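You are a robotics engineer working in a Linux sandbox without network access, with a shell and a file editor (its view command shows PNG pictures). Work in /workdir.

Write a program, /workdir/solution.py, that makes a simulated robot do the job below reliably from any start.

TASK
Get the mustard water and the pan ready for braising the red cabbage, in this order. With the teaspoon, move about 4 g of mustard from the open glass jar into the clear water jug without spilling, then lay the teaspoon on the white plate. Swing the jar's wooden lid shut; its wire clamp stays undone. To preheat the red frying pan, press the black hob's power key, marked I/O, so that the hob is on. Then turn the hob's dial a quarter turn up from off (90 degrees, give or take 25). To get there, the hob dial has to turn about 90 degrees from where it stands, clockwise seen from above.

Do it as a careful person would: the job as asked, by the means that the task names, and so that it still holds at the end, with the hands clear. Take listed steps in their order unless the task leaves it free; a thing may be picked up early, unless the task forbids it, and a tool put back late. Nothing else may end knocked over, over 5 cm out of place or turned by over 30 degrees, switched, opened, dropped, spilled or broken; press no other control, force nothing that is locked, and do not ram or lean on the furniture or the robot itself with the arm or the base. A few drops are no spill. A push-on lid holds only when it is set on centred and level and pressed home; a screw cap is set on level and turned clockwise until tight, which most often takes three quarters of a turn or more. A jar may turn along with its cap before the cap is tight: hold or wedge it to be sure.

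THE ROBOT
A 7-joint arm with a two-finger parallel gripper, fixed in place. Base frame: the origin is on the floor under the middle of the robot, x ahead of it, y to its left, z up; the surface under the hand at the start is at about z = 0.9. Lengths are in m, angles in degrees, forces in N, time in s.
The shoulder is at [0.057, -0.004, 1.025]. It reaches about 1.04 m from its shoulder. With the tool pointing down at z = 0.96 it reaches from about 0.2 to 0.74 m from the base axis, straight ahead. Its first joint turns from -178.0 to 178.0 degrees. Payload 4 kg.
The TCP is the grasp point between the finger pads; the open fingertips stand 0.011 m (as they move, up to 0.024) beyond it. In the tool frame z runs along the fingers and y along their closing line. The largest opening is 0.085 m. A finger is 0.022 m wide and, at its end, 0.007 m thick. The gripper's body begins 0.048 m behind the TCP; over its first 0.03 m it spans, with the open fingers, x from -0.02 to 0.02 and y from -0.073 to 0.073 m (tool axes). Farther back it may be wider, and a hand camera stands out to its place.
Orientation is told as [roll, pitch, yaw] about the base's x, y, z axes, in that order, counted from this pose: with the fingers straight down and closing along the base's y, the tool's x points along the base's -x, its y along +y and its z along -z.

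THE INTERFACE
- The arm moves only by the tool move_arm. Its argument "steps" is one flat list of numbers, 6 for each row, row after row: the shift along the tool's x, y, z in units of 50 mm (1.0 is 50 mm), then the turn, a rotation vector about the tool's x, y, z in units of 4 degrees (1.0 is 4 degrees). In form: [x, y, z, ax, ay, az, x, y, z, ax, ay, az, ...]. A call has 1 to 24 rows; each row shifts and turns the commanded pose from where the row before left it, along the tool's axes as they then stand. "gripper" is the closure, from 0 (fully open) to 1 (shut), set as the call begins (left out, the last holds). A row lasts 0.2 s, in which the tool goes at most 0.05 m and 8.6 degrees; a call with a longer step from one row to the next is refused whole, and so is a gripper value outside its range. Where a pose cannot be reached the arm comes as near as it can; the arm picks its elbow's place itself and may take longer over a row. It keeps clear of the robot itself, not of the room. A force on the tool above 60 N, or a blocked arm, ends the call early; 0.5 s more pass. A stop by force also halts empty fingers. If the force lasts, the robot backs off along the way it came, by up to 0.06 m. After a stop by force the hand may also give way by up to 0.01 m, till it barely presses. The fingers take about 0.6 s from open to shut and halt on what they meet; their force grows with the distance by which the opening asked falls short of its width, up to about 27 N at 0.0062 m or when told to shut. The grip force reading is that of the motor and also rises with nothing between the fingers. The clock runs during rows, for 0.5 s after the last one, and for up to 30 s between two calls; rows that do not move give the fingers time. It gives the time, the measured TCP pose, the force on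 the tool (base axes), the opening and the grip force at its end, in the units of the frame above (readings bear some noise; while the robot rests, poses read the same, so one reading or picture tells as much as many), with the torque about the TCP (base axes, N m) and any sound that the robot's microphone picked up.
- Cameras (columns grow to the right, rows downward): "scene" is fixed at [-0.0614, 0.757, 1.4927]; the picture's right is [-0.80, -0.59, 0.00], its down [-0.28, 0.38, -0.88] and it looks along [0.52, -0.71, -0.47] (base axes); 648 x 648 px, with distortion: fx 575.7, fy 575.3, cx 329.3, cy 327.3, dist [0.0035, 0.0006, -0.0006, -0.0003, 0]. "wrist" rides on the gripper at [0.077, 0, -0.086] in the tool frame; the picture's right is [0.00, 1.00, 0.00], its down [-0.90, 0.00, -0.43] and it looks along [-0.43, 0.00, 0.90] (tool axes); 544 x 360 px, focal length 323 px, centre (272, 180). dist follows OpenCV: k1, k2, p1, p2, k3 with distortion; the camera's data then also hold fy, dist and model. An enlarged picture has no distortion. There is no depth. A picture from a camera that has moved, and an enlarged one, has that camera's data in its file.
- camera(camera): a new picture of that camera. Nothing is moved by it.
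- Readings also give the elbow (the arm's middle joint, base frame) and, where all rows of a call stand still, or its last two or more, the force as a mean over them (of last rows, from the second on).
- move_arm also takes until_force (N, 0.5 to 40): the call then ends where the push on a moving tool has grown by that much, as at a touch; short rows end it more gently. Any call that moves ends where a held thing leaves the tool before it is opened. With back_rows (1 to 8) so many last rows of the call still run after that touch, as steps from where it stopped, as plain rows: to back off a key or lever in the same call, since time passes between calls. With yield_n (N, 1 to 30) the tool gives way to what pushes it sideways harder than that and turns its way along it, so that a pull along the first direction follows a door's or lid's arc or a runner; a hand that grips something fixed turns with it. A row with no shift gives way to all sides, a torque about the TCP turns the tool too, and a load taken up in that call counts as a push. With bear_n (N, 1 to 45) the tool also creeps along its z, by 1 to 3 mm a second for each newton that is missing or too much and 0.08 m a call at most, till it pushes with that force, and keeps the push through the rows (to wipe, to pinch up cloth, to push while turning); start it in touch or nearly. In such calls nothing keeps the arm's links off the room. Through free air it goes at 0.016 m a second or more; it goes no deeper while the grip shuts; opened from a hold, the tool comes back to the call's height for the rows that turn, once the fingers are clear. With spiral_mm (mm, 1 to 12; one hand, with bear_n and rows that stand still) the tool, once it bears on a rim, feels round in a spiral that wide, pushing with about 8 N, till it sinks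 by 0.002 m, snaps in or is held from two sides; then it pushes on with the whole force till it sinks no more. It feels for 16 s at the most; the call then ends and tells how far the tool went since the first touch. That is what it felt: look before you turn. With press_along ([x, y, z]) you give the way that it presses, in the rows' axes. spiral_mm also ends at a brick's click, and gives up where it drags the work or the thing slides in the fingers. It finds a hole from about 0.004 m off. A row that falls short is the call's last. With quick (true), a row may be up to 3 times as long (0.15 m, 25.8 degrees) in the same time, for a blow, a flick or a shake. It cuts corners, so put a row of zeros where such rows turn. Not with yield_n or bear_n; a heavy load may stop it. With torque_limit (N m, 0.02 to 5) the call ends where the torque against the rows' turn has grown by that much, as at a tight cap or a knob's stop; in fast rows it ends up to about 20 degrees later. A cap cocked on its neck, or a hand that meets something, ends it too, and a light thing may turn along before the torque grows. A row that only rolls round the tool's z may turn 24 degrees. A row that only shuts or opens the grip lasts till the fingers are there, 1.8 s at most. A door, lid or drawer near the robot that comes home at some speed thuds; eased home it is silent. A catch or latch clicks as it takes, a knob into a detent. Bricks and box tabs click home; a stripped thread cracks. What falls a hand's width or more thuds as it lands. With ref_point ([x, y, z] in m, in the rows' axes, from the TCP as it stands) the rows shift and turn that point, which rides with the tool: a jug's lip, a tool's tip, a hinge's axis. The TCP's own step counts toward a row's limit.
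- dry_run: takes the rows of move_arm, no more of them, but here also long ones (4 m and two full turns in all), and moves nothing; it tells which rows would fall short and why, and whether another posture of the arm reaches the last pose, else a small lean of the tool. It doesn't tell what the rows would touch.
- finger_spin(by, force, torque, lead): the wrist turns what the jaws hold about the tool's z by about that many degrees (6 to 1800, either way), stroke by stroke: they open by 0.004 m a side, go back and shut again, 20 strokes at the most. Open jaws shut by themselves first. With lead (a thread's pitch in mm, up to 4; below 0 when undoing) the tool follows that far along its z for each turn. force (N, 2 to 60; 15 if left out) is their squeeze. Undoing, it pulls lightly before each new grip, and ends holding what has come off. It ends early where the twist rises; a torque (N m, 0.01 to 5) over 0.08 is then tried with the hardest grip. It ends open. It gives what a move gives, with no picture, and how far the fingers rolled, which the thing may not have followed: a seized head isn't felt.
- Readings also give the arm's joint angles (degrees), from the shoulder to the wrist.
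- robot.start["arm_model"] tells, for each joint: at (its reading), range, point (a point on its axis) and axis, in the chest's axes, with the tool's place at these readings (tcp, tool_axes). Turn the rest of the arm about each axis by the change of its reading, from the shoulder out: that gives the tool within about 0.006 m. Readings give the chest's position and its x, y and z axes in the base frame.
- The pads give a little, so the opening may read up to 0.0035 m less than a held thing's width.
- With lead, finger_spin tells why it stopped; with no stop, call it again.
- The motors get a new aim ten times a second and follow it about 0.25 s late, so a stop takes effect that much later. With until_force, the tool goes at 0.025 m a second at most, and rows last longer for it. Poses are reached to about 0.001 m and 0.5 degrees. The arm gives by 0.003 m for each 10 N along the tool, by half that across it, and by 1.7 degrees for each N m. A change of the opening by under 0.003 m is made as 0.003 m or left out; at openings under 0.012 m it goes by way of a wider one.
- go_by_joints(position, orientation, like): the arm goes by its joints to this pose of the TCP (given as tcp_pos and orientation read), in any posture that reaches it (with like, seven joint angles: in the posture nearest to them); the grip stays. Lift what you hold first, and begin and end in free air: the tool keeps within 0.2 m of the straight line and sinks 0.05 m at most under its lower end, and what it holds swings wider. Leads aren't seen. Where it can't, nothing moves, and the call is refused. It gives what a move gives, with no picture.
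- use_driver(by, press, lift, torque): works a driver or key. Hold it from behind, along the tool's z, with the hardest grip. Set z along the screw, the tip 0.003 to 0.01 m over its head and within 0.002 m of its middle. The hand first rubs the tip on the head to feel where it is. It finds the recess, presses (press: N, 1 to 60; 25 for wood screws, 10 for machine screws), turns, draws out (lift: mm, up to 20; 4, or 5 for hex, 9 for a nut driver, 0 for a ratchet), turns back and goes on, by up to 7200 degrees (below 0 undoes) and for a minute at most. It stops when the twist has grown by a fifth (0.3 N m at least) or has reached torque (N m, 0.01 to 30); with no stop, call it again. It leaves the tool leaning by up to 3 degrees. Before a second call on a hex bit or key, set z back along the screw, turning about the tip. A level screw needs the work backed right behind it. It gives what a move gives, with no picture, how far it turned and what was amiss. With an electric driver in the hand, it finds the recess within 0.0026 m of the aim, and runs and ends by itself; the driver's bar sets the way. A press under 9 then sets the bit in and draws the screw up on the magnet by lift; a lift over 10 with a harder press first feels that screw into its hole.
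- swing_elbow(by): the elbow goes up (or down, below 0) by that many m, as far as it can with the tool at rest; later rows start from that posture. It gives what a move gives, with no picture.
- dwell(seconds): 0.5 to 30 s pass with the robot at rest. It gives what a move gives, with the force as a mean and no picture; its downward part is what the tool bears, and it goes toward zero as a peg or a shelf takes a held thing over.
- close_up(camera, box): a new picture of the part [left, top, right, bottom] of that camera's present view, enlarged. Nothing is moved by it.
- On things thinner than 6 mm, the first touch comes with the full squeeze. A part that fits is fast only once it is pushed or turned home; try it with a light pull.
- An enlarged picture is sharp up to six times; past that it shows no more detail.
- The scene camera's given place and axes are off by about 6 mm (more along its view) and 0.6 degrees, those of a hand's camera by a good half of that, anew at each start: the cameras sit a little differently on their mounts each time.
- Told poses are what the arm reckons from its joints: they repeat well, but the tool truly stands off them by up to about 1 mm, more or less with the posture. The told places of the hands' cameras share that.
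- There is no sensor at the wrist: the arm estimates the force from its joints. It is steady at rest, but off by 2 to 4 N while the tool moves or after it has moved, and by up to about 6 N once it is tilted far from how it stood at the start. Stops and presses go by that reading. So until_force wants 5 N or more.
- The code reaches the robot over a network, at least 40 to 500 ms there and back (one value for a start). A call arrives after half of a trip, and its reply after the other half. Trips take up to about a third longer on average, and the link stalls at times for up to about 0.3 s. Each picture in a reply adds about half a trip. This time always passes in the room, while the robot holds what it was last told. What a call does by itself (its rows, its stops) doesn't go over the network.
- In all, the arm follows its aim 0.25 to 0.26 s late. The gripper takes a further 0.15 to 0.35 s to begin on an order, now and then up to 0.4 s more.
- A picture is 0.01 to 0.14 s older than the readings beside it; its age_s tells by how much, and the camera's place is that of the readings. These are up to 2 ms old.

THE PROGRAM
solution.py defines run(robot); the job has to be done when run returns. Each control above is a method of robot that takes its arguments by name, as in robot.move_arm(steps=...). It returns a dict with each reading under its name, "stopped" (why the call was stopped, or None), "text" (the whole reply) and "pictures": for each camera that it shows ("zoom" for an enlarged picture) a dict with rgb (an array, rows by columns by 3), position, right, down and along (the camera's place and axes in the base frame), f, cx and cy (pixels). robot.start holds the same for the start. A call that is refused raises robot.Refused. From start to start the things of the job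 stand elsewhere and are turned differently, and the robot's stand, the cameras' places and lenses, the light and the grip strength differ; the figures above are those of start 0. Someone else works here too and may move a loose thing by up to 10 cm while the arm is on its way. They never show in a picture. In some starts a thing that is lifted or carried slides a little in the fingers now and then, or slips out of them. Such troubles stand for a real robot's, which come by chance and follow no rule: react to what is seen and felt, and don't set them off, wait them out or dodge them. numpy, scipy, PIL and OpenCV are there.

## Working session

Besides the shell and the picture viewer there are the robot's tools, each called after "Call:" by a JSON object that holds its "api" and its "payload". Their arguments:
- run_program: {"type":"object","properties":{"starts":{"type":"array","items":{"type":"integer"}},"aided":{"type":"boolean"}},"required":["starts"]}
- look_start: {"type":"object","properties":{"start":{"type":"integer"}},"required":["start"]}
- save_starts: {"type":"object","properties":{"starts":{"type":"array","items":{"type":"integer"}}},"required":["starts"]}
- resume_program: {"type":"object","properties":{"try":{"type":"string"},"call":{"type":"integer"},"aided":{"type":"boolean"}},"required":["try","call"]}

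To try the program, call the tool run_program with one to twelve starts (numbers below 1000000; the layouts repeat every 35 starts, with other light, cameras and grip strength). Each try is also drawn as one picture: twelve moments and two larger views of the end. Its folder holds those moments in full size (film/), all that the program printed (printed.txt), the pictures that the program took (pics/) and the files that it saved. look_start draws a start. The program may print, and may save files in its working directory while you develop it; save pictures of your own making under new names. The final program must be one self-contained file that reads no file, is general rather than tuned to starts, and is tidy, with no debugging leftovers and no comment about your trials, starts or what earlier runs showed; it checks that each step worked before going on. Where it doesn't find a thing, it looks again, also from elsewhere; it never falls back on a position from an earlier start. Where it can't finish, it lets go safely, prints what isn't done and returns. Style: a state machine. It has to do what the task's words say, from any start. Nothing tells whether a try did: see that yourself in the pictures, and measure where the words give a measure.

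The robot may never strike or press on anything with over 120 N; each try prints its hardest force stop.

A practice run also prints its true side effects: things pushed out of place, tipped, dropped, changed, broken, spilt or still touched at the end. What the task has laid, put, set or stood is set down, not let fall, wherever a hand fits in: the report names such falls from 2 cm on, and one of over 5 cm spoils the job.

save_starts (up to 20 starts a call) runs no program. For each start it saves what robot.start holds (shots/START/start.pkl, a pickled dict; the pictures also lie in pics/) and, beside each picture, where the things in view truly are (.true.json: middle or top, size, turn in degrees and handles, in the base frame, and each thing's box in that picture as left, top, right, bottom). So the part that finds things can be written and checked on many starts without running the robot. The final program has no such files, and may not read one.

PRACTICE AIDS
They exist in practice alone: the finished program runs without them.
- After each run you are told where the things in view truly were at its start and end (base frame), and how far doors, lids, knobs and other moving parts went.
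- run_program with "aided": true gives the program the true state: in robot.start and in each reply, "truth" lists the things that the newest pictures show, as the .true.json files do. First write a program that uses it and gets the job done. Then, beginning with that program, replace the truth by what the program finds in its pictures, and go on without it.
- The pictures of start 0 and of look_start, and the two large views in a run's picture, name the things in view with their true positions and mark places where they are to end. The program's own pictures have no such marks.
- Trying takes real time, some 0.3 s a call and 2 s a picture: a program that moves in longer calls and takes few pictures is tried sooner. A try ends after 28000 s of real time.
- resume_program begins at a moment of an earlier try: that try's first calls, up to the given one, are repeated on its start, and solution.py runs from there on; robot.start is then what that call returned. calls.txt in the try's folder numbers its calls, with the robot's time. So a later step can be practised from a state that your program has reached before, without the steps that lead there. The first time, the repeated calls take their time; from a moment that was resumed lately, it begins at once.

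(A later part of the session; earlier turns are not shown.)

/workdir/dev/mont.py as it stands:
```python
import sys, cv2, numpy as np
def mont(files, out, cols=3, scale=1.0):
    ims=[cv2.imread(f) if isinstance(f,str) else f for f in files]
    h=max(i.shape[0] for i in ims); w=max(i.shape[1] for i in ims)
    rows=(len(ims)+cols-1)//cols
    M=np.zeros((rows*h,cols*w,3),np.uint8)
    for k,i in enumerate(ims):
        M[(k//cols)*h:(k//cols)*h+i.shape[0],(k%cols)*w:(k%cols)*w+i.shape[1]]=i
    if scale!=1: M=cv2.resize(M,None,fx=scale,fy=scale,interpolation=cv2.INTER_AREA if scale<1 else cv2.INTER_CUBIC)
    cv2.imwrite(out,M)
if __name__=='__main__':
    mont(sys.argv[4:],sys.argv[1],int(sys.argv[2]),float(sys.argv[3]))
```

View /workdir/view/a.png

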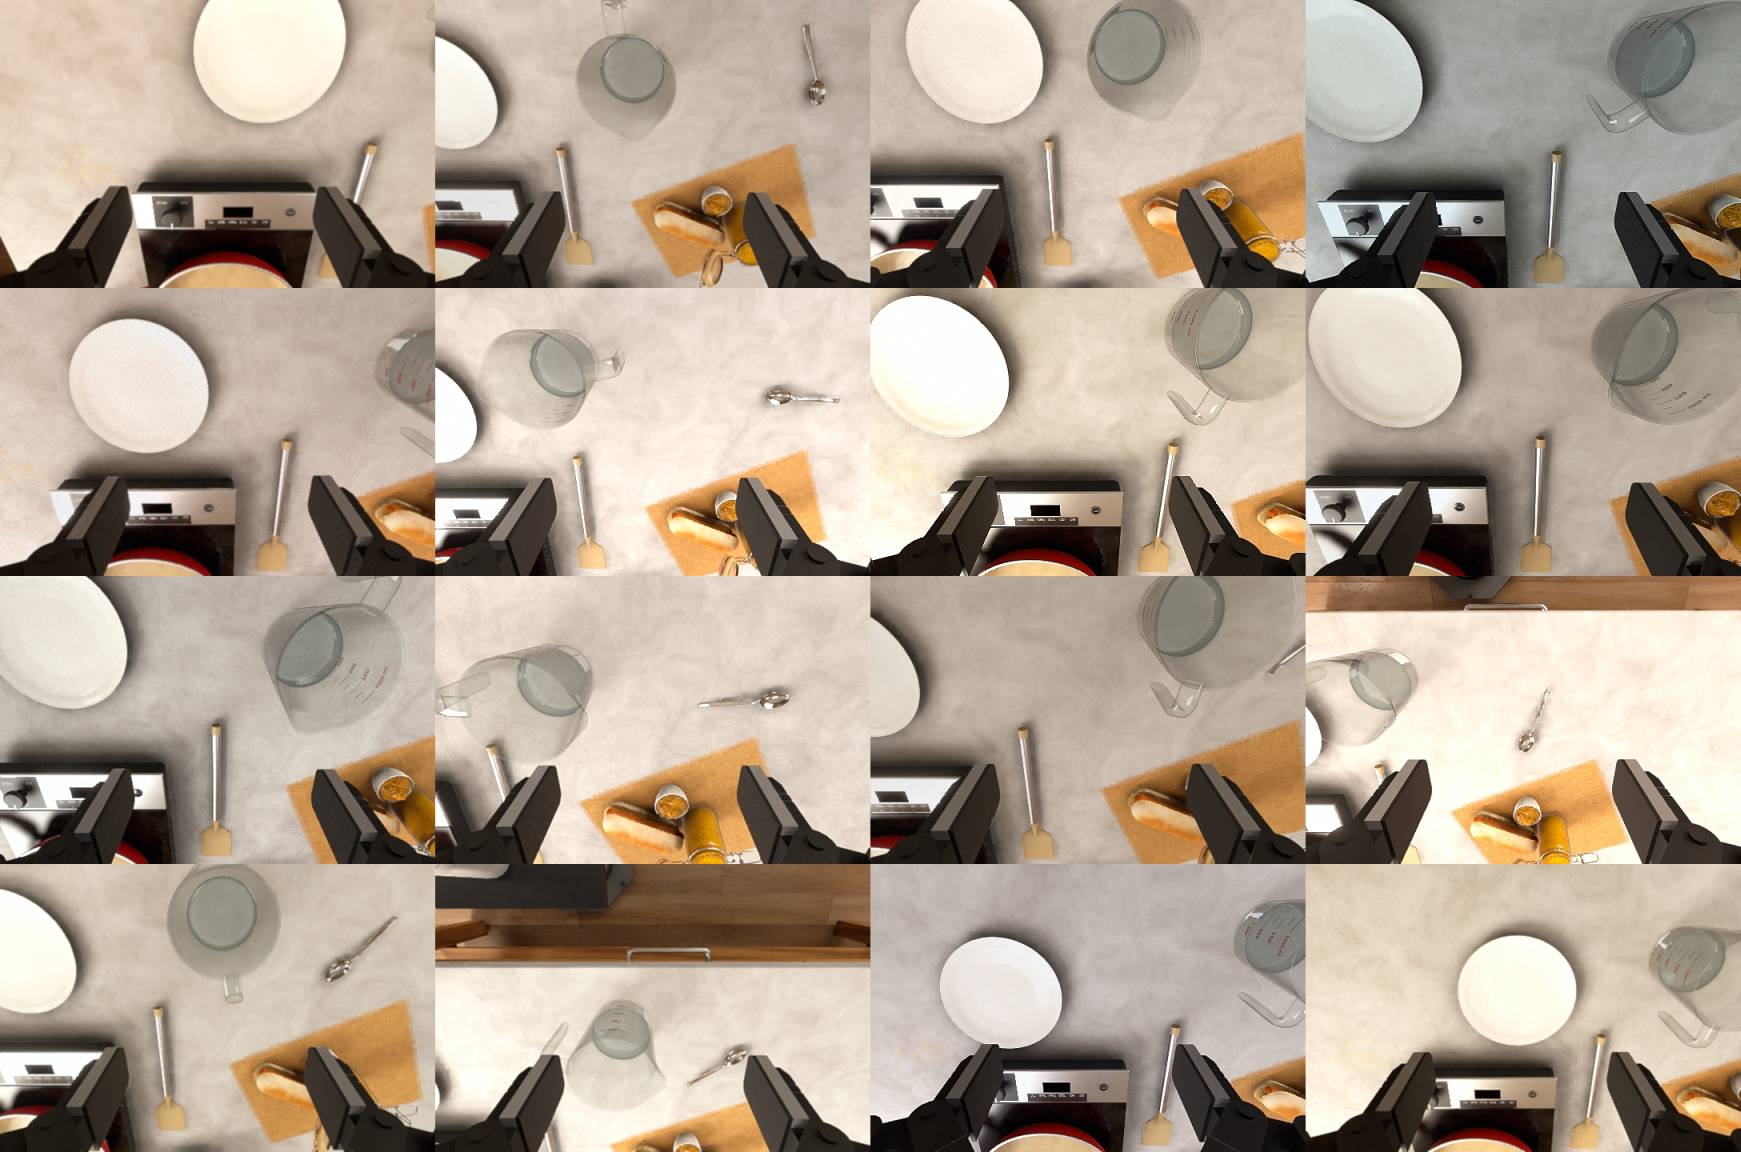

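```bash
cd /workdir; cat > dev/lib.py <<'E'
import numpy as np, cv2, pickle, json
from scipy.spatial.transform import Rotation as Rot
np.set_printoptions(precision=4, suppress=True, linewidth=160)
DOWN = np.diag([-1.0, 1.0, -1.0])
def rx(a): return Rot.from_euler('x', a, degrees=True).as_matrix()
def ry(a): return Rot.from_euler('y', a, degrees=True).as_matrix()
def rz(a): return Rot.from_euler('z', a, degrees=True).as_matrix()
def ori(yaw=0, pitch=0, roll=0): return rz(yaw) @ ry(pitch) @ rx(roll) @ DOWN
def rpy(R): return Rot.from_matrix(R @ DOWN.T).as_euler('xyz', degrees=True)
def V(*a): return np.array(a, float)
CAM = V(0.077, 0, -0.086)
CAM_ALONG = V(-0.4314, 0, 0.9022)

class Arm:
    def __init__(s, robot):
        s.robot = robot; s.take(robot.start); s.n = 0
    def take(s, r):
        s.last = r
        s.p = np.array(r['tcp_pos'], float)
        s.R = Rot.from_euler('xyz', r['orientation'], degrees=True).as_matrix() @ DOWN
        return r
    def rows(s, poses):
        p, R, out = s.p, s.R, []
        for q, Q in poses:
            out.append(np.r_[R.T @ (q - p) / 0.05, Rot.from_matrix(R.T @ Q).as_rotvec(degrees=True) / 4])
            p, R = q, Q
        return out
    def line(s, p0, R0, p1, R1, step=0.04, turn=7.5, ref=None):
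        ref = np.zeros(3) if ref is None else ref
        rv = Rot.from_matrix(R0.T @ R1).as_rotvec()
        a, b = p0 + R0 @ ref, p1 + R1 @ ref
        d = np.linalg.norm(b - a) + np.linalg.norm(rv) * np.linalg.norm(ref)
        n = int(max(1, np.ceil(d / step), np.ceil(np.degrees(np.linalg.norm(rv)) / turn)))
        out = []
        for k in range(1, n + 1):
            Q = R0 @ Rot.from_rotvec(rv * k / n).as_matrix()
            out.append((a + (b - a) * k / n - Q @ ref, Q))
        return out
    def run(s, poses, **kw):
        for i in range(0, len(poses), 24):
            rows = s.rows(poses[i:i + 24])
            r = s.take(s.robot.move_arm(steps=[float(x) for x in np.concatenate(rows)], **kw))
            if r['stopped']: print('STOPPED', r['stopped']); break
        return r
    def go(s, p, R=None, step=0.04, turn=7.5, ref=None, **kw):
        R = s.R if R is None else R
        r = s.run(s.line(s.p, s.R, np.array(p, float), R, step, turn, ref), **kw)
        e = np.linalg.norm(s.p - p); a = np.degrees(Rot.from_matrix(s.R.T @ R).magnitude())
        print('go', np.array(p), rpy(R).round(1), 'err %.1f mm %.1f deg' % (e * 1000, a), 'F', r['force'], 'w', r['width'], 'q', r['joint angles'], 't', r['t'])
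        return r
    def grip(s, g, n=5):
        return s.take(s.robot.move_arm(steps=[0.0] * 6 * n, gripper=g))
    def aim(s, target, dist, yaw=0, pitch=0, roll=0):
        R = ori(yaw, pitch, roll)
        return s.go(np.array(target) - R @ (CAM + CAM_ALONG * dist), R)
    def snap(s, name, cam='wrist', box=None):
        r = s.robot.camera(camera=cam) if box is None else s.robot.close_up(camera=cam, box=[int(b) for b in box])
        pic = r['pictures'].get('zoom') or r['pictures'][cam]
        cv2.imwrite(name + '.png', pic['rgb'][:, :, ::-1])
        pickle.dump(dict(pic=pic, p=s.p, R=s.R, truth=r.get('truth')), open(name + '.pkl', 'wb'))
        return pic
def project(pic, P):
    d = np.asarray(P, float) - pic['position']
    z = d @ pic['along']
    return np.stack([pic['cx'] + pic['f'] * (d @ pic['right']) / z, pic['cy'] + pic['f'] * (d @ pic['down']) / z], -1)
def things(r):
    t = r['truth']
    t = t['things'] if isinstance(t, dict) else t
    return {x['name']: x for x in t}
def zoom(arm, name, P, size, cam='scene'):
    pic = arm.robot.start['pictures']['scene'] if cam == 'scene' else arm.robot.camera(camera='wrist')['pictures']['wrist']
    u, v = project(pic, P); h = size / 2 * pic['f'] / ((np.array(P) - pic['position']) @ pic['along'])
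    H, W = pic['rgb'].shape[:2]
    return arm.snap(name, cam, [max(0, u - h), max(0, v - h), min(W, u + h), min(H, v + h)])
E
cat > dev/e1.py <<'E'
def run(robot):
    a = Arm(robot)
    T = things(robot.start)
    print(robot.start['truth'])
    jar = V(*T['clip-top mustard jar']['centre']); sp = V(*T['teaspoon']['centre'])
    zoom(a, 'sc_jar', jar + V(0,0,0.03), 0.22)
    zoom(a, 'sc_spoon', sp, 0.18)
    zoom(a, 'sc_jug', T['water jug']['centre'], 0.22)
    r = a.aim(T['hob dial']['centre'], 0.2, 0)
    print(r['text']); print(r.keys(), r['pictures'].keys())
    a.snap('w_dial')
    zoom(a, 'z_dial', T['hob dial']['centre'], 0.1, 'wrist')
    a.aim(T['hob power key']['centre'], 0.2, 0)
    a.snap('w_key')
    zoom(a, 'z_key', T['hob power key']['centre'], 0.1, 'wrist')
    a.go(a.p + V(0,0,0.1))
    top = V(jar[0], jar[1], 1.0)
    r = a.aim(top, 0.22, 25)
    a.snap('w_jar'); print(r['truth'])
    zoom(a, 'z_jar', top, 0.16, 'wrist')
    a.aim(top, 0.2, 25, -30)
    a.snap('w_jar2')
    zoom(a, 'z_jar2', top, 0.16, 'wrist')
    a.go(a.p + V(0,0,0.1))
    a.aim(sp+V(0,0,0), 0.3, 0, 20)
    a.snap('w_spoon')
    zoom(a, 'z_spoon', sp, 0.16, 'wrist')
E
cat dev/lib.py dev/e1.py > solution.py
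```

```text
(no output)
```

Call:
{"api": "run_program", "payload": {"starts": [0], "aided": true}}

```text
start 0: the program ran to its end; ended at 24 s after 25 calls; force stops 0; side effects: none; picture: runs/002_start0/film.png
truly, at the start (base frame, m): teaspoon middle [0.26, 0.294, 0.907], turned -101.0 degrees; clip-top mustard jar middle [0.65, 0.351, 0.957], turned -76.0 degrees; water jug middle [0.329, 0.067, 0.972], turned -115.0 degrees; side plate middle [0.344, -0.195, 0.91], turned 3.0 degrees; wooden jar lid middle [0.67, 0.272, 1.022], turned to 125.0 degrees (shut 0.0, open 125.0); hob power key middle [0.587, -0.145, 0.952], slid to -0.0 (shut 0.0, open 0.002); hob dial middle [0.587, -0.335, 0.965], turned to 0.0 degrees (shut 0.0, open 235.0); red frying pan middle [0.746, -0.339, 0.995], turned -108.0 degrees; linen drawer middle [0.406, -0.327, 0.768], slid to 0.0 (shut 0.0, open 0.34); glass hob middle [0.735, -0.25, 0.926], turned -90.0 degrees
truly, at the end (base frame, m): teaspoon middle [0.26, 0.294, 0.907], turned -101.0 degrees; clip-top mustard jar middle [0.65, 0.351, 0.957], turned -76.0 degrees; water jug middle [0.329, 0.067, 0.972], turned -115.0 degrees; side plate middle [0.344, -0.195, 0.91], turned 3.0 degrees; wooden jar lid middle [0.67, 0.272, 1.022], turned to 125.0 degrees (shut 0.0, open 125.0); hob dial middle [0.587, -0.335, 0.965], turned to 0.0 degrees (shut 0.0, open 235.0); heap of mustard middle [0.595, 0.294, 0.927]; little mustard dish middle [0.595, 0.293, 0.918], turned -92.0 degrees; wire clamp lever middle [0.637, 0.401, 1.017], turned to 155.0 degrees (shut 0.0, open 155.0); wire clamp loop middle [0.634, 0.413, 1.006], turned to 235.0 degrees (shut 0.0, open 235.0); wire clamp bow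 middle [0.63, 0.427, 1.007], slid to -0.0 (shut 0.0, open 0.009); utensil drawer middle [0.406, 0.25, 0.768], slid to 0.0 (shut 0.0, open 0.34); frankfurter sausage middle [0.65, 0.247, 0.927]; hot dog bun middle [0.656, 0.24, 0.931]; burlap cloth middle [0.664, 0.329, 0.901], its own corners [[0.467, 0.436, 0.901], [0.617, 0.109, 0.901], [0.862, 0.222, 0.901], [0.715, 0.55, 0.901]], 100% lying open
truly, parts that move: wooden jar lid turns from 0 (shut) to 125 (open) degrees: 125 at the start, 125 to 125 on the way, 125 at the end; hob power key slides from 0 (shut) to 2 (open) mm: -0 at the start, -0 to -0 on the way, -0 at the end; hob dial turns from 0 (shut) to 235 (open) degrees: 0 at the start, 0 to 0 on the way, 0 at the end; linen drawer slides from 0 (shut) to 340 (open) mm: 0 at the start, 0 to 0 on the way, 0 at the end; wire clamp lever turns from 0 (shut) to 155 (open) degrees: 155 at the start, 155 to 155 on the way, 155 at the end; wire clamp loop turns from 0 (shut) to 235 (open) degrees: 235 at the start, 235 to 235 on the way, 235 at the end; wire clamp bow slides from 0 (shut) to 9 (open) mm: -0 at the start, -0 to -0 on the way, -0 at the end; utensil drawer slides from 0 (shut) to 340 (open) mm: 0 at the start, 0 to 0 on the way, 0 at the end
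53]], 'moves': 'slides', 'axis': [0.0, 0.0, -1.0], 'now': -0.0, 'shut_open': [0.0, 0.002]}, {'name': 'hob dial', 'centre': [0.587, -0.335, 0.965], 'handles': [[0.587, -0.335, 0.969]], 'moves': 'turns', 'axis': [0.0, 0.0, -1.0], 'pivot': [0.587, -0.335, 0.953], 'now': 0.0, 'shut_open': [0.0, 235.0]}, {'name': 'hot dog bun', 'centre': [0.656, 0.24, 0.931], 'corners': [[0.703, 0.296, 0.91], [0.667, 0.316, 0.945], [0.604, 0.186, 0.945], [0.642, 0.167, 0.917]], 'top_z': 0.964}, {'name': 'wire clamp lever', 'centre': [0.637, 0.401, 1.017], 'handles': [[0.636, 0.405, 1.033]], 'moves': 'turns', 'axis': [0.97, 0.25, 0.0], 'pivot': [0.64, 0.39, 1.001], 'now': 155.0, 'shut_open': [0.0, 155.0]}, {'name': 'frankfurter sausage', 'centre': [0.65, 0.247, 0.927], 'corners': [[0.69, 0.314, 0.926], [0.678, 0.32, 0.926], [0.61, 0.18, 0.926], [0.622, 0.174, 0.927]], 'top_z': 0.937}, {'name': 'heap of mustard', 'centre': [0.595, 0.294, 0.927], 'corners': [[0.619, 0.287, 0.931], [0.601, 0.317, 0.931], [0.57, 0.299, 0.931], [0.593, 0.269, 0.926]], 'top_z': 0.957}, {'name': 'wire clamp loop', 'centre': [0.634, 0.413, 1.006], 'handles': [[0.629, 0.432, 1.008]], 'moves': 'turns', 'axis': [-0.97, -0.25, 0.0], 'pivot': [0.637, 0.401, 1.005], 'now': 235.0, 'shut_open': [0.0, 235.0]}, {'name': 'little mustard dish', 'centre': [0.595, 0.293, 0.918], 'size': [0.06, 0.06, 0.035], 'yaw': -92.0, 'tilt': 0, 'foot_top_z': [0.901, 0.936]}, {'name': 'wire clamp bow', 'centre': [0.63, 0.427, 1.007], 'moves': 'slides', 'axis': [-0.25, 0.96, 0.1], 'now': -0.0, 'shut_open': [0.0, 0.009]}, {'name': 'burlap cloth', 'centre': [0.664, 0.329, 0.901], 'corners': [[0.862, 0.222, 0.901], [0.715, 0.55, 0.901], [0.467, 0.436, 0.901], [0.617, 0.109, 0.901]], 'top_z': 0.902, 'own_corners': [[0.467, 0.436, 0.901], [0.617, 0.109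, 0.901], [0.862, 0.222, 0.901], [0.715, 0.55, 0.901]], 'lies_open': 1.0}, {'name': 'silicone turner', 'centre': [0.647, -0.015, 0.908], 'size': [0.325, 0.068, 0.016], 'yaw': 180.0, 'tilt': 0, 'foot_top_z': [0.9, 0.916], 'handles': [[0.575, -0.015, 0.908]]}]
go [0.5999 0.3276 1.0771] [  0. -30.  25.] err 0.7 mm 0.4 deg F [0.7, 0.5, 0.4] w 0.0853 q [73.5, 38.9, 76.9, 79.1, -50.9, 63.6, -152.4] t 17.2
go [0.5997 0.327  1.1771] [ -0.1 -29.6  25. ] err 1.0 mm 0.1 deg F [0.1, -0.2, -0.3] w 0.0853 q [69.2, 35.5, 78.0, 62.2, -46.0, 77.7, -160.5] t 20.1
go [0.2739 0.294  1.0985] [ 0. 20.  0.] err 62.3 mm 10.8 deg F [0.9, -0.1, -0.4] w 0.0853 q [86.8, 42.7, 99.4, 75.8, -45.6, 117.4, -175.3] t 22.5
```

```bash
cd /workdir; ls runs/002_start0 runs/002_start0/pics; cut -c1-400 runs/002_start0/printed.txt; cat runs/002_start0/calls.txt | cut -c1-200
```

```text
runs/002_start0:
calls.txt
film
film.png
pics
printed.txt
sc_jar.pkl
sc_jar.png
sc_jug.pkl
sc_jug.png
sc_spoon.pkl
sc_spoon.png
solution.py
w_dial.pkl
w_dial.png
w_jar.pkl
w_jar.png
w_jar2.pkl
w_jar2.png
w_key.pkl
w_key.png
w_spoon.pkl
w_spoon.png
z_dial.pkl
z_dial.png
z_jar.pkl
z_jar.png
z_jar2.pkl
z_jar2.png
z_key.pkl
z_key.png
z_spoon.pkl
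z_spoon.png

runs/002_start0/pics:
000_scene.json
000_scene.png
000_wrist.json
000_wrist.png
001_zoom.json
001_zoom.png
002_zoom.json
002_zoom.png
003_zoom.json
003_zoom.png
005_wrist.json
005_wrist.png
006_wrist.json
006_wrist.png
007_zoom.json
007_zoom.png
010_wrist.json
010_wrist.png
011_wrist.json
011_wrist.png
012_zoom.json
012_zoom.png
016_wrist.json
016_wrist.png
017_wrist.json
017_wrist.png
018_zoom.json
018_zoom.png
020_wrist.json
020_wrist.png
021_wrist.json
021_wrist.png
022_zoom.json
022_zoom.png
026_wrist.json
026_wrist.png
027_wrist.json
027_wrist.png
028_zoom.json
028_zoom.png
[{'name': 'teaspoon', 'centre': [0.26, 0.294, 0.907], 'size': [0.14, 0.029, 0.014], 'yaw': -101.0, 'tilt': 0, 'foot_top_z': [0.9, 0.914], 'handles': [[0.264, 0.313, 0.907]]}, {'name': 'clip-top mustard jar', 'centre': [0.65, 0.351, 0.957], 'size': [0.084, 0.065, 0.112], 'yaw': -76.0, 'tilt': 0, 'foot_top_z': [0.901, 1.013]}, {'name': 'water jug', 'centre': [0.329, 0.067, 0.972], 'size': [0.173, 0.
go [ 0.5777 -0.335   1.0594] [0. 0. 0.] err 0.8 mm 0.1 deg F [0.7, 1.3, -0.7] w 0.0853 q [-30.4, 47.0, 9.3, 32.6, -6.8, 100.8, -144.5] t 3.6
t: 3.6
tcp_pos: [0.5781, -0.3343, 1.0595]
orientation: [0.0, 0.1, 0.0]
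force: [0.7, 1.3, -0.7]
ft_torque: [-0.3, 0.15, -0.06]
width: 0.0853
grasp_force: 0.1
joint angles: [-30.4, 47.0, 9.3, 32.6, -6.8, 100.8, -144.5]
elbow: [0.3228, -0.1609, 1.311]
joints allow a turn about the tool's z of: [30.0, -330.0]
chest position: [-0.0001, -0.0, 1.0247]
chest axes: [[1.0, 0.0, 0.0], [0.0, 1.0, 0.0], [0.0, 0.0, 1.0]]
dict_keys(['stopped', 'text', 't', 'tcp_pos', 'orientation', 'force', 'ft_torque', 'width', 'grasp_force', 'joint angles', 'elbow', "joints allow a turn about the tool's z of", 'chest position', 'chest axes', 'truth', 'pictures']) dict_keys([])
go [ 0.5777 -0.145   1.0464] [0. 0. 0.] err 0.6 mm 0.2 deg F [0.8, 0.0, -1.2] w 0.0853 q [-11.5, 32.0, 8.0, 62.7, -4.1, 85.4, -161.4] t 6.9
go [ 0.5772 -0.1449  1.1468] [-0.2  0.  -0.1] err 0.8 mm 0.2 deg F [0.4, 0.0, -0.5] w 0.0853 q [-12.2, 33.5, 9.2, 41.8, -5.3, 104.9, -161.4] t 9.7
go [0.6338 0.3434 1.1125] [ 0.  0. 25.] err 105.2 mm 5.2 deg F [0.7, -0.5, -0.8] w 0.0853 q [30.9, 50.7, 53.6, 18.0, -44.6, 116.8, -174.9] t 13.7
[{'name': 'teaspoon', 'centre': [0.26, 0.294, 0.907], 'size': [0.14, 0.029, 0.014], 'yaw': -101.0, 'tilt': 0, 'foot_top_z': [0.9, 0.914], 'handles': [[0.264, 0.313, 0.907]]}, {'name': 'clip-top mustard jar', 'centre': [0.65, 0.351, 0.957], 'size': [0.084, 0.065, 0.112], 'yaw': -76.0, 'tilt': 0, 'foot_top_z': [0.901, 1.013]}, {'name': 'water jug', 'centre': [0.329, 0.067, 0.972], 'size': [0.173, 0.
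go [0.5999 0.3276 1.0771] [  0. -30.  25.] err 0.7 mm 0.4 deg F [0.7, 0.5, 0.4] w 0.0853 q [73.5, 38.9, 76.9, 79.1, -50.9, 63.6, -152.4] t 17.2
go [0.5997 0.327  1.1771] [ -0.1 -29.6  25. ] err 1.0 mm 0.1 deg F [0.1, -0.2, -0.3] w 0.0853 q [69.2, 35.5, 78.0, 62.2, -46.0, 77.7, -160.5] t 20.1
go [0.2739 0.294  1.0985] [ 0. 20.  0.] err 62.3 mm 10.8 deg F [0.9, -0.1, -0.4] w 0.0853 q [86.8, 42.7, 99.4, 75.8, -45.6, 117.4, -175.3] t 22.5
1 0.2 s close_up
2 0.8 s close_up
3 1.2 s close_up
4 3.6 s move_arm
5 3.9 s camera
6 4.4 s camera
7 4.8 s close_up
8 6.9 s move_arm
9 7.2 s camera
10 7.6 s camera
11 8.0 s close_up
12 9.7 s move_arm
13 13.7 s move_arm
14 14.0 s camera
15 14.5 s camera
16 14.9 s close_up
17 17.2 s move_arm
18 17.6 s camera
19 18.0 s camera
20 18.6 s close_up
21 20.1 s move_arm
22 22.5 s move_arm
23 22.8 s camera
24 23.3 s camera
25 23.7 s close_up
```

```bash
cd /workdir; R=runs/002_start0; python3 -c "
import cv2,glob
for f in sorted(glob.glob('$R/*.png')): print(f,cv2.imread(f).shape)"; python3 dev/mont.py view/a.png 3 1 $R/{sc_jar,sc_spoon,sc_jug,z_dial,z_key,z_spoon}.png; python3 dev/mont.py view/b.png 2 1 $R/{z_jar,z_jar2,w_jar,w_jar2}.png
```

```text
runs/002_start0/film.png (1000, 1280, 3)
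runs/002_start0/sc_jar.png (648, 648, 3)
runs/002_start0/sc_jug.png (648, 648, 3)
runs/002_start0/sc_spoon.png (648, 648, 3)
runs/002_start0/w_dial.png (360, 544, 3)
runs/002_start0/w_jar.png (360, 544, 3)
runs/002_start0/w_jar2.png (360, 544, 3)
runs/002_start0/w_key.png (360, 544, 3)
runs/002_start0/w_spoon.png (360, 544, 3)
runs/002_start0/z_dial.png (360, 544, 3)
runs/002_start0/z_jar.png (360, 544, 3)
runs/002_start0/z_jar2.png (360, 544, 3)
runs/002_start0/z_key.png (360, 544, 3)
runs/002_start0/z_spoon.png (360, 544, 3)
```

View /workdir/view/a.png

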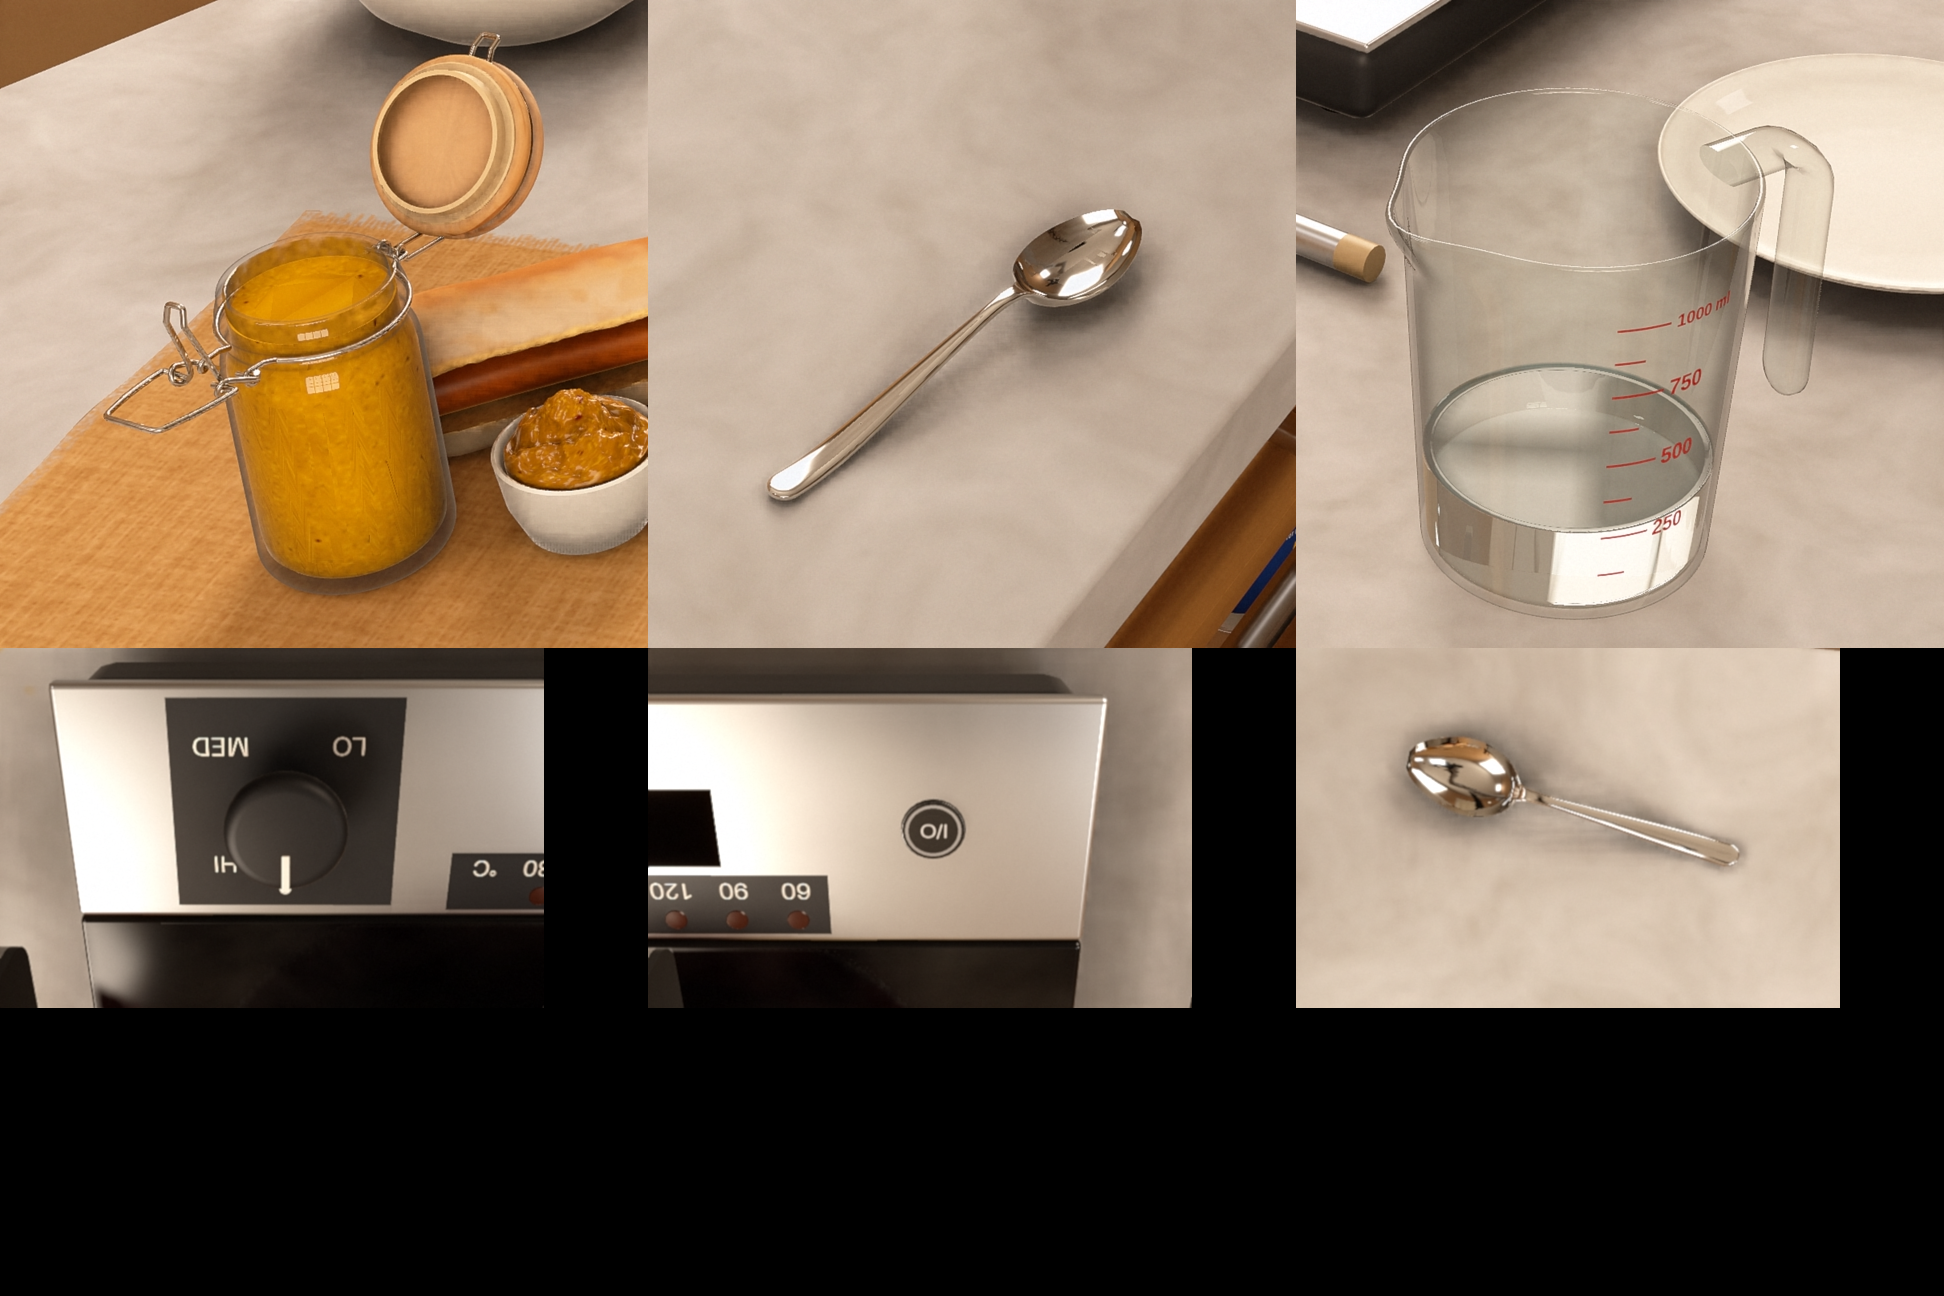

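View /workdir/view/b.png

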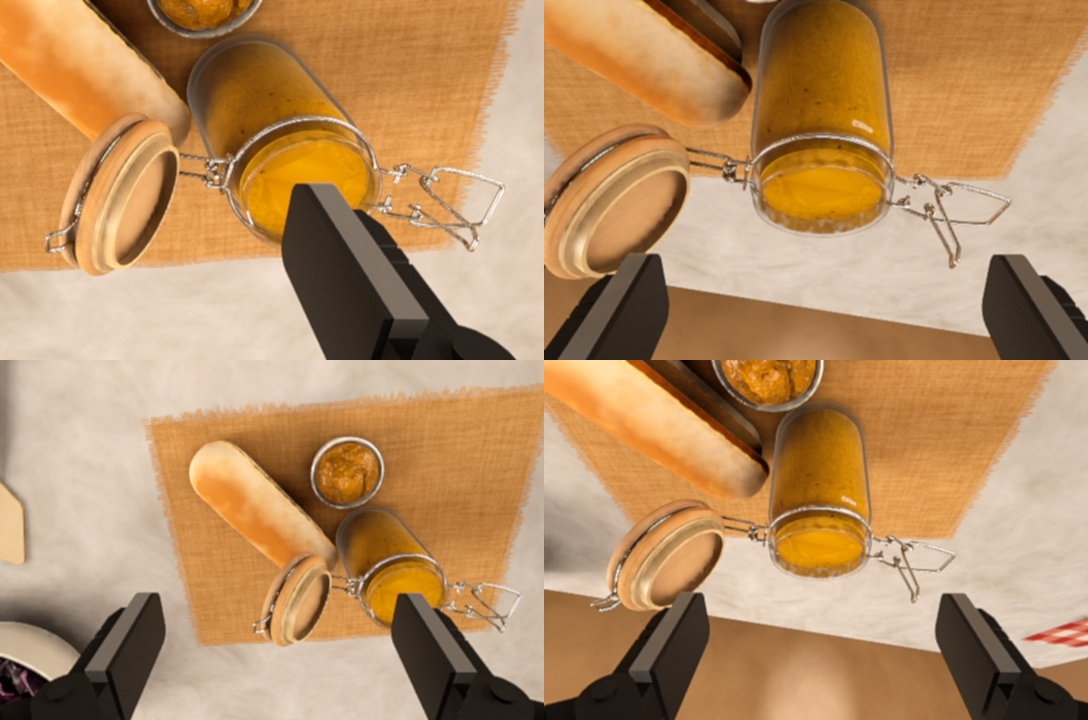

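```bash
cd /workdir; cat > dev/kin.py <<'E'
class Kin:
    def __init__(s, start):
        m = start['arm_model']
        s.at = np.array(m['at']); s.lo, s.hi = np.array(m['range']).T
        C = np.array(start['chest axes']).T; c = np.array(start['chest position'])
        s.pt = np.array(m['point']) @ C.T + c
        ax = np.array(m['axis']) @ C.T; s.ax = ax / np.linalg.norm(ax, axis=1)[:, None]
        s.tcp = C @ np.array(m['tcp']) + c
        s.R0 = Rot.from_matrix(C @ np.array(m['tool_axes']).T).as_matrix()
    def fk(s, q):
        Rs = Rot.from_rotvec(s.ax * np.radians(q - s.at)[:, None]).as_matrix()
        R, t = np.eye(3), np.zeros(3); P, A = [], []
        for i in range(7):
            P.append(R @ s.pt[i] + t); A.append(R @ s.ax[i])
            t = t + R @ (s.pt[i] - Rs[i] @ s.pt[i]); R = R @ Rs[i]
        return R @ s.tcp + t, R @ s.R0, np.array(P), np.array(A)
    def ik(s, p, R, q, margin=3, it=60):
        q = np.array(q, float)
        for k in range(it):
            pp, RR, P, A = s.fk(q)
            e = np.r_[p - pp, 0.3 * Rot.from_matrix(R @ RR.T).as_rotvec()]
            if np.linalg.norm(e) < 2e-4: return q, 0.0
            J = np.r_[np.cross(A, pp - P).T, 0.3 * A.T]
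            for _ in range(3):
                dq = J.T @ np.linalg.solve(J @ J.T + 1e-3 * np.eye(6), e)
                bad = ((q <= s.lo + margin) & (dq < 0)) | ((q >= s.hi - margin) & (dq > 0))
                if not bad.any(): break
                J[:, bad] = 0
            dq = np.degrees(dq); dq *= min(1, 15 / max(1e-9, np.abs(dq).max()))
            q = np.clip(q + dq, s.lo + margin, s.hi - margin)
        return q, np.linalg.norm(e)
E
cat > /tmp/t.py <<'E'
exec(open('dev/lib.py').read()); exec(open('dev/kin.py').read())
st=pickle.load(open('shots/0/start.pkl','rb')); K=Kin(st)
for q in ([73.5, 38.9, 76.9, 79.1, -50.9, 63.6, -152.4],[-30.4, 47.0, 9.3, 32.6, -6.8, 100.8, -144.5],[0,0,0,0,0,0,0]):
    p,R,P,A=K.fk(np.array(q)); print(p,rpy(R))
print(P,A)
def tilted(az,th):
    d=V(np.cos(np.radians(az)),np.sin(np.radians(az)),0); t=np.radians(th)
    z=np.cos(t)*V(0,0,-1)+np.sin(t)*d; x=np.cos(t)*d+np.sin(t)*V(0,0,1)
    return np.c_[x,np.cross(z,x),z]
for th in (45,55):
  print('tilt',th)
  for r in (0.3,0.35,0.4,0.45,0.5,0.55,0.6,0.65,0.7,0.75):
    s=''
    for rel in range(-180,180,15):
        best=1
        for q0 in ([0,30,0,90,0,60,0],[0,30,0,90,0,60,90],[0,30,0,90,0,60,-90]):
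            q,e=K.ik(V(0.06+r,0,0.915),tilted(rel,th),q0,margin=5); best=min(best,e)
        s+='#' if best<1e-3 else '.'
    print(r,s)
E
python3 /tmp/t.py
```

```text
[0.5996 0.3273 1.0779] [ -0.0968 -29.6821  25.031 ]
[ 0.5778 -0.335   1.059 ] [-0.029   0.1479 -0.017 ]
[0.0598 0.0013 2.0693] [179.9983   0.0057  -0.0226]
[[ 0.0599 -0.      0.8963]
 [ 0.0599 -0.0054  1.0247]
 [ 0.0599 -0.0117  1.235 ]
 [ 0.0599 -0.0053  1.4454]
 [ 0.0599  0.001   1.6539]
 [ 0.0599  0.0011  1.7598]
 [ 0.0598  0.0014  1.9273]] [[ 0.      0.      1.    ]
 [ 0.0003  1.      0.    ]
 [-0.0001 -0.     -1.    ]
 [ 0.0003  1.      0.    ]
 [-0.      0.     -1.    ]
 [ 0.0004  1.     -0.    ]
 [-0.0001 -0.     -1.    ]]
tilt 45
0.3 #########.......########
0.35 ##########.....#########
0.4 ##########.....#########
0.45 ..##########.##########.
0.5 ...###################..
0.55 ....#################...
0.6 .....###############....
0.65 ......#############.....
0.7 .......###########......
0.75 .......###########......
tilt 55
0.3 #########.......########
0.35 #########.......########
0.4 ..########.....########.
0.45 ...########...########..
0.5 ....########.########...
0.55 .....###############....
0.6 .....###############....
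0.65 ......#############.....
0.7 .......###########......
0.75 .......###########......
```

```bash
cd /workdir; cat >> dev/lib.py <<'E'
def dirv(az): return V(np.cos(np.radians(az)), np.sin(np.radians(az)), 0)
def tilted(az, th):
    d = dirv(az); t = np.radians(th)
    z = np.cos(t) * V(0, 0, -1) + np.sin(t) * d; x = np.cos(t) * d + np.sin(t) * V(0, 0, 1)
    return np.c_[x, np.cross(z, x), z]
def joints_to(a, p, R, like):
    r = a.take(a.robot.go_by_joints(position=[float(x) for x in p], orientation=[float(x) for x in rpy(R)], like=[float(x) for x in like]))
    print('joints', p, r['stopped'], r['joint angles'], r['t'], a.p)
    return r
E
cat > dev/e2.py <<'E'
def run(robot):
    a = Arm(robot); K = Kin(robot.start)
    T = things(robot.start)
    sp = V(*T['teaspoon']['centre']); yaw = T['teaspoon']['yaw']; d = dirv(yaw)
    R = tilted(yaw, 45)
    g = sp - 0.04 * d; g[2] = 0.9
    p = g - R @ V(-0.011, 0, 0.024)
    q, e = K.ik(p + V(0, 0, 0.1), R, [-np.degrees(np.arctan2(p[1], p[0] - .06)) * -1, 30, 0, 90, 0, 60, 0])
    print(q, e)
    joints_to(a, p + V(0, 0, 0.1), R, q)
    a.snap('w0')
    a.grip(0.7)
    a.go(p + V(0, 0, 0.02), R)
    a.snap('w1')
    zoom(a, 's1', sp, 0.18)
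    r = a.go(p + V(0, 0, -0.005), R, until_force=6)
    print('touch', a.p, p)
    a.go(a.p + V(0, 0, 0.0015), R)
    zoom(a, 's2', sp, 0.18)
    r = a.grip(1.0, 6); print(r['width'], r['grasp_force'], r['force'], things(r)['teaspoon'])
    zoom(a, 's3', sp, 0.18)
    a.snap('w3')
    a.go(a.p + V(0, 0, 0.15), R)
    a.snap('w4')
    r = robot.camera(camera='scene'); print(things(r)['teaspoon'], a.p)
    zoom(a, 's4', things(r)['teaspoon']['centre'], 0.18)
    # side view for the scene camera
    sc = robot.start['pictures']['scene']['position']
    pp = V(0.5, 0.35, 1.3)
    v = sc - pp; az = np.degrees(np.arctan2(v[1], v[0])) + 90
    a.go(pp, tilted(az, 45))
    r = robot.camera(camera='scene'); print(things(r)['teaspoon'], a.p)
    zoom(a, 's5', things(r)['teaspoon']['centre'], 0.18)
E
cat dev/lib.py dev/kin.py dev/e2.py > solution.py
```

```text
(no output)
```

Call:
{"api": "run_program", "payload": {"starts": [1], "aided": true}}

```text
start 1: the program ran to its end; ended at 30 s after 19 calls; force stops 0; side effects: teaspoon is still touched; picture: runs/003_start1/film.png
truly, at the start (base frame, m): teaspoon middle [0.329, 0.429, 0.907], turned 22.0 degrees; clip-top mustard jar middle [0.65, 0.351, 0.957], turned -76.0 degrees; water jug middle [0.32, 0.128, 0.972], turned -171.0 degrees; side plate middle [0.38, -0.205, 0.91], turned -172.0 degrees; wooden jar lid middle [0.67, 0.272, 1.022], turned to 125.0 degrees (shut 0.0, open 125.0); hob power key middle [0.587, -0.145, 0.952], slid to -0.0 (shut 0.0, open 0.002); hob dial middle [0.587, -0.335, 0.965], turned to 0.0 degrees (shut 0.0, open 235.0); heap of mustard middle [0.595, 0.294, 0.927]
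truly, at the end (base frame, m): teaspoon middle [0.466, 0.402, 1.264], turned 110.0 degrees; clip-top mustard jar middle [0.65, 0.351, 0.957], turned -76.0 degrees; water jug middle [0.32, 0.128, 0.972], turned -171.0 degrees; side plate middle [0.38, -0.205, 0.91], turned -172.0 degrees; wooden jar lid middle [0.67, 0.272, 1.022], turned to 125.0 degrees (shut 0.0, open 125.0); hob power key middle [0.587, -0.145, 0.952], slid to -0.0 (shut 0.0, open 0.002); hob dial middle [0.587, -0.335, 0.965], turned to 0.0 degrees (shut 0.0, open 235.0); wire clamp lever middle [0.637, 0.401, 1.017], turned to 155.0 degrees (shut 0.0, open 155.0); wire clamp loop middle [0.634, 0.413, 1.006], turned to 235.0 degrees (shut 0.0, open 235.0); wire clamp bow middle [0.63, 0.427, 1.007], slid to -0.0 (shut 0.0, open 0.009); heap of mustard middle [0.595, 0.294, 0.927]; little mustard dish middle [0.595, 0.293, 0.918], turned -92.0 degrees; frankfurter sausage middle [0.65, 0.247, 0.927]; hot dog bun middle [0.656, 0.24, 0.931]; burlap cloth middle [0.664, 0.329, 0.901], its own corners [[0.467, 0.436, 0.901], [0.617, 0.109, 0.901], [0.862, 0.222, 0.901], [0.715, 0.55, 0.901]], 100% lying open
truly, parts that move: wooden jar lid turns from 0 (shut) to 125 (open) degrees: 125 at the start, 125 to 125 on the way, 125 at the end; hob power key slides from 0 (shut) to 2 (open) mm: -0 at the start, -0 to -0 on the way, -0 at the end; hob dial turns from 0 (shut) to 235 (open) degrees: 0 at the start, 0 to 0 on the way, 0 at the end; wire clamp bow slides from 0 (shut) to 9 (open) mm: -0 at the start, -0 to -0 on the way, -0 at the end; wire clamp loop turns from 0 (shut) to 235 (open) degrees: 235 at the start, 235 to 235 on the way, 235 at the end; wire clamp lever turns from 0 (shut)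 to 155 (open) degrees: 155 at the start, 155 to 155 on the way, 155 at the end
[ 105.252    11.3007   22.4537  117.4459   55.8173   43.0555 -101.4563] 0.0
joints [0.2834 0.4106 1.0247] None [102.8, 11.0, 19.6, 117.6, 56.5, 43.4, -102.0] 13.5 [0.2832 0.4099 1.0245]
go [0.2834 0.4106 0.9447] [   0.   45. -158.] err 1.3 mm 0.0 deg F [2.0, -2.6, 0.4] w 0.026 q [97.8, 20.6, 14.7, 124.2, 72.4, 35.9, -124.4] t 17.2
STOPPED stopped in row 1: the force on the tool changed by as much as was asked; the commanded pose now lies on the row's line, as far along as the tool got
go [0.2834 0.4106 0.9197] [   0.   45. -158.] err 5.3 mm 0.1 deg F [1.2, -3.2, 1.7] w 0.026 q [94.9, 23.0, 11.3, 125.7, 78.2, 35.6, -131.5] t 19.4
touch [0.2837 0.4102 0.925 ] [0.2834 0.4106 0.9247]
go [0.2837 0.4102 0.9265] [   0.   45. -158.] err 0.4 mm 0.1 deg F [1.3, -3.1, 0.2] w 0.026 q [94.9, 22.9, 11.3, 125.6, 77.9, 35.7, -131.1] t 20.2
0.0084 44.1 [1.4, -3.2, 0.3] {'name': 'teaspoon', 'centre': [0.329, 0.429, 0.907], 'size': [0.14, 0.029, 0.014], 'yaw': 22.0, 'tilt': 0, 'foot_top_z': [0.9, 0.914], 'handles': [[0.311, 0.421, 0.907]]}
go [0.2837 0.4103 1.0761] [   0.   45. -158.] err 1.5 mm 0.5 deg F [0.9, -3.2, -0.7] w 0.0084 q [91.2, 6.9, 5.3, 110.9, 52.4, 52.9, -94.2] t 24.6
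{'name': 'teaspoon', 'centre': [0.329, 0.428, 1.058], 'size': [0.14, 0.029, 0.014], 'yaw': 22.0, 'tilt': 0, 'foot_top_z': [1.051, 1.065], 'handles': [[0.311, 0.421, 1.058]]} [0.2834 0.4092 1.077 ]
go [0.5  0.35 1.3 ] [  0.   45.  -62.8] err 25.2 mm 7.1 deg F [-1.0, 1.3, 1.5] w 0.0084 q [175.1, -43.4, 101.7, 35.2, 7.8, 101.0, 57.3] t 29.8
{'name': 'teaspoon', 'centre': [0.466, 0.402, 1.264], 'size': [0.14, 0.029, 0.014], 'yaw': 110.0, 'tilt': 0, 'foot_top_z': [1.257, 1.271], 'handles': [[0.473, 0.384, 1.264]]} [0.4832 0.356  1.2822]
```

```bash
cd /workdir; R=runs/003_start1; python3 dev/mont.py view/a.png 3 0.9 $R/{s2,s3,s5,w1,w3,w4}.png
```

```text
(no output)
```

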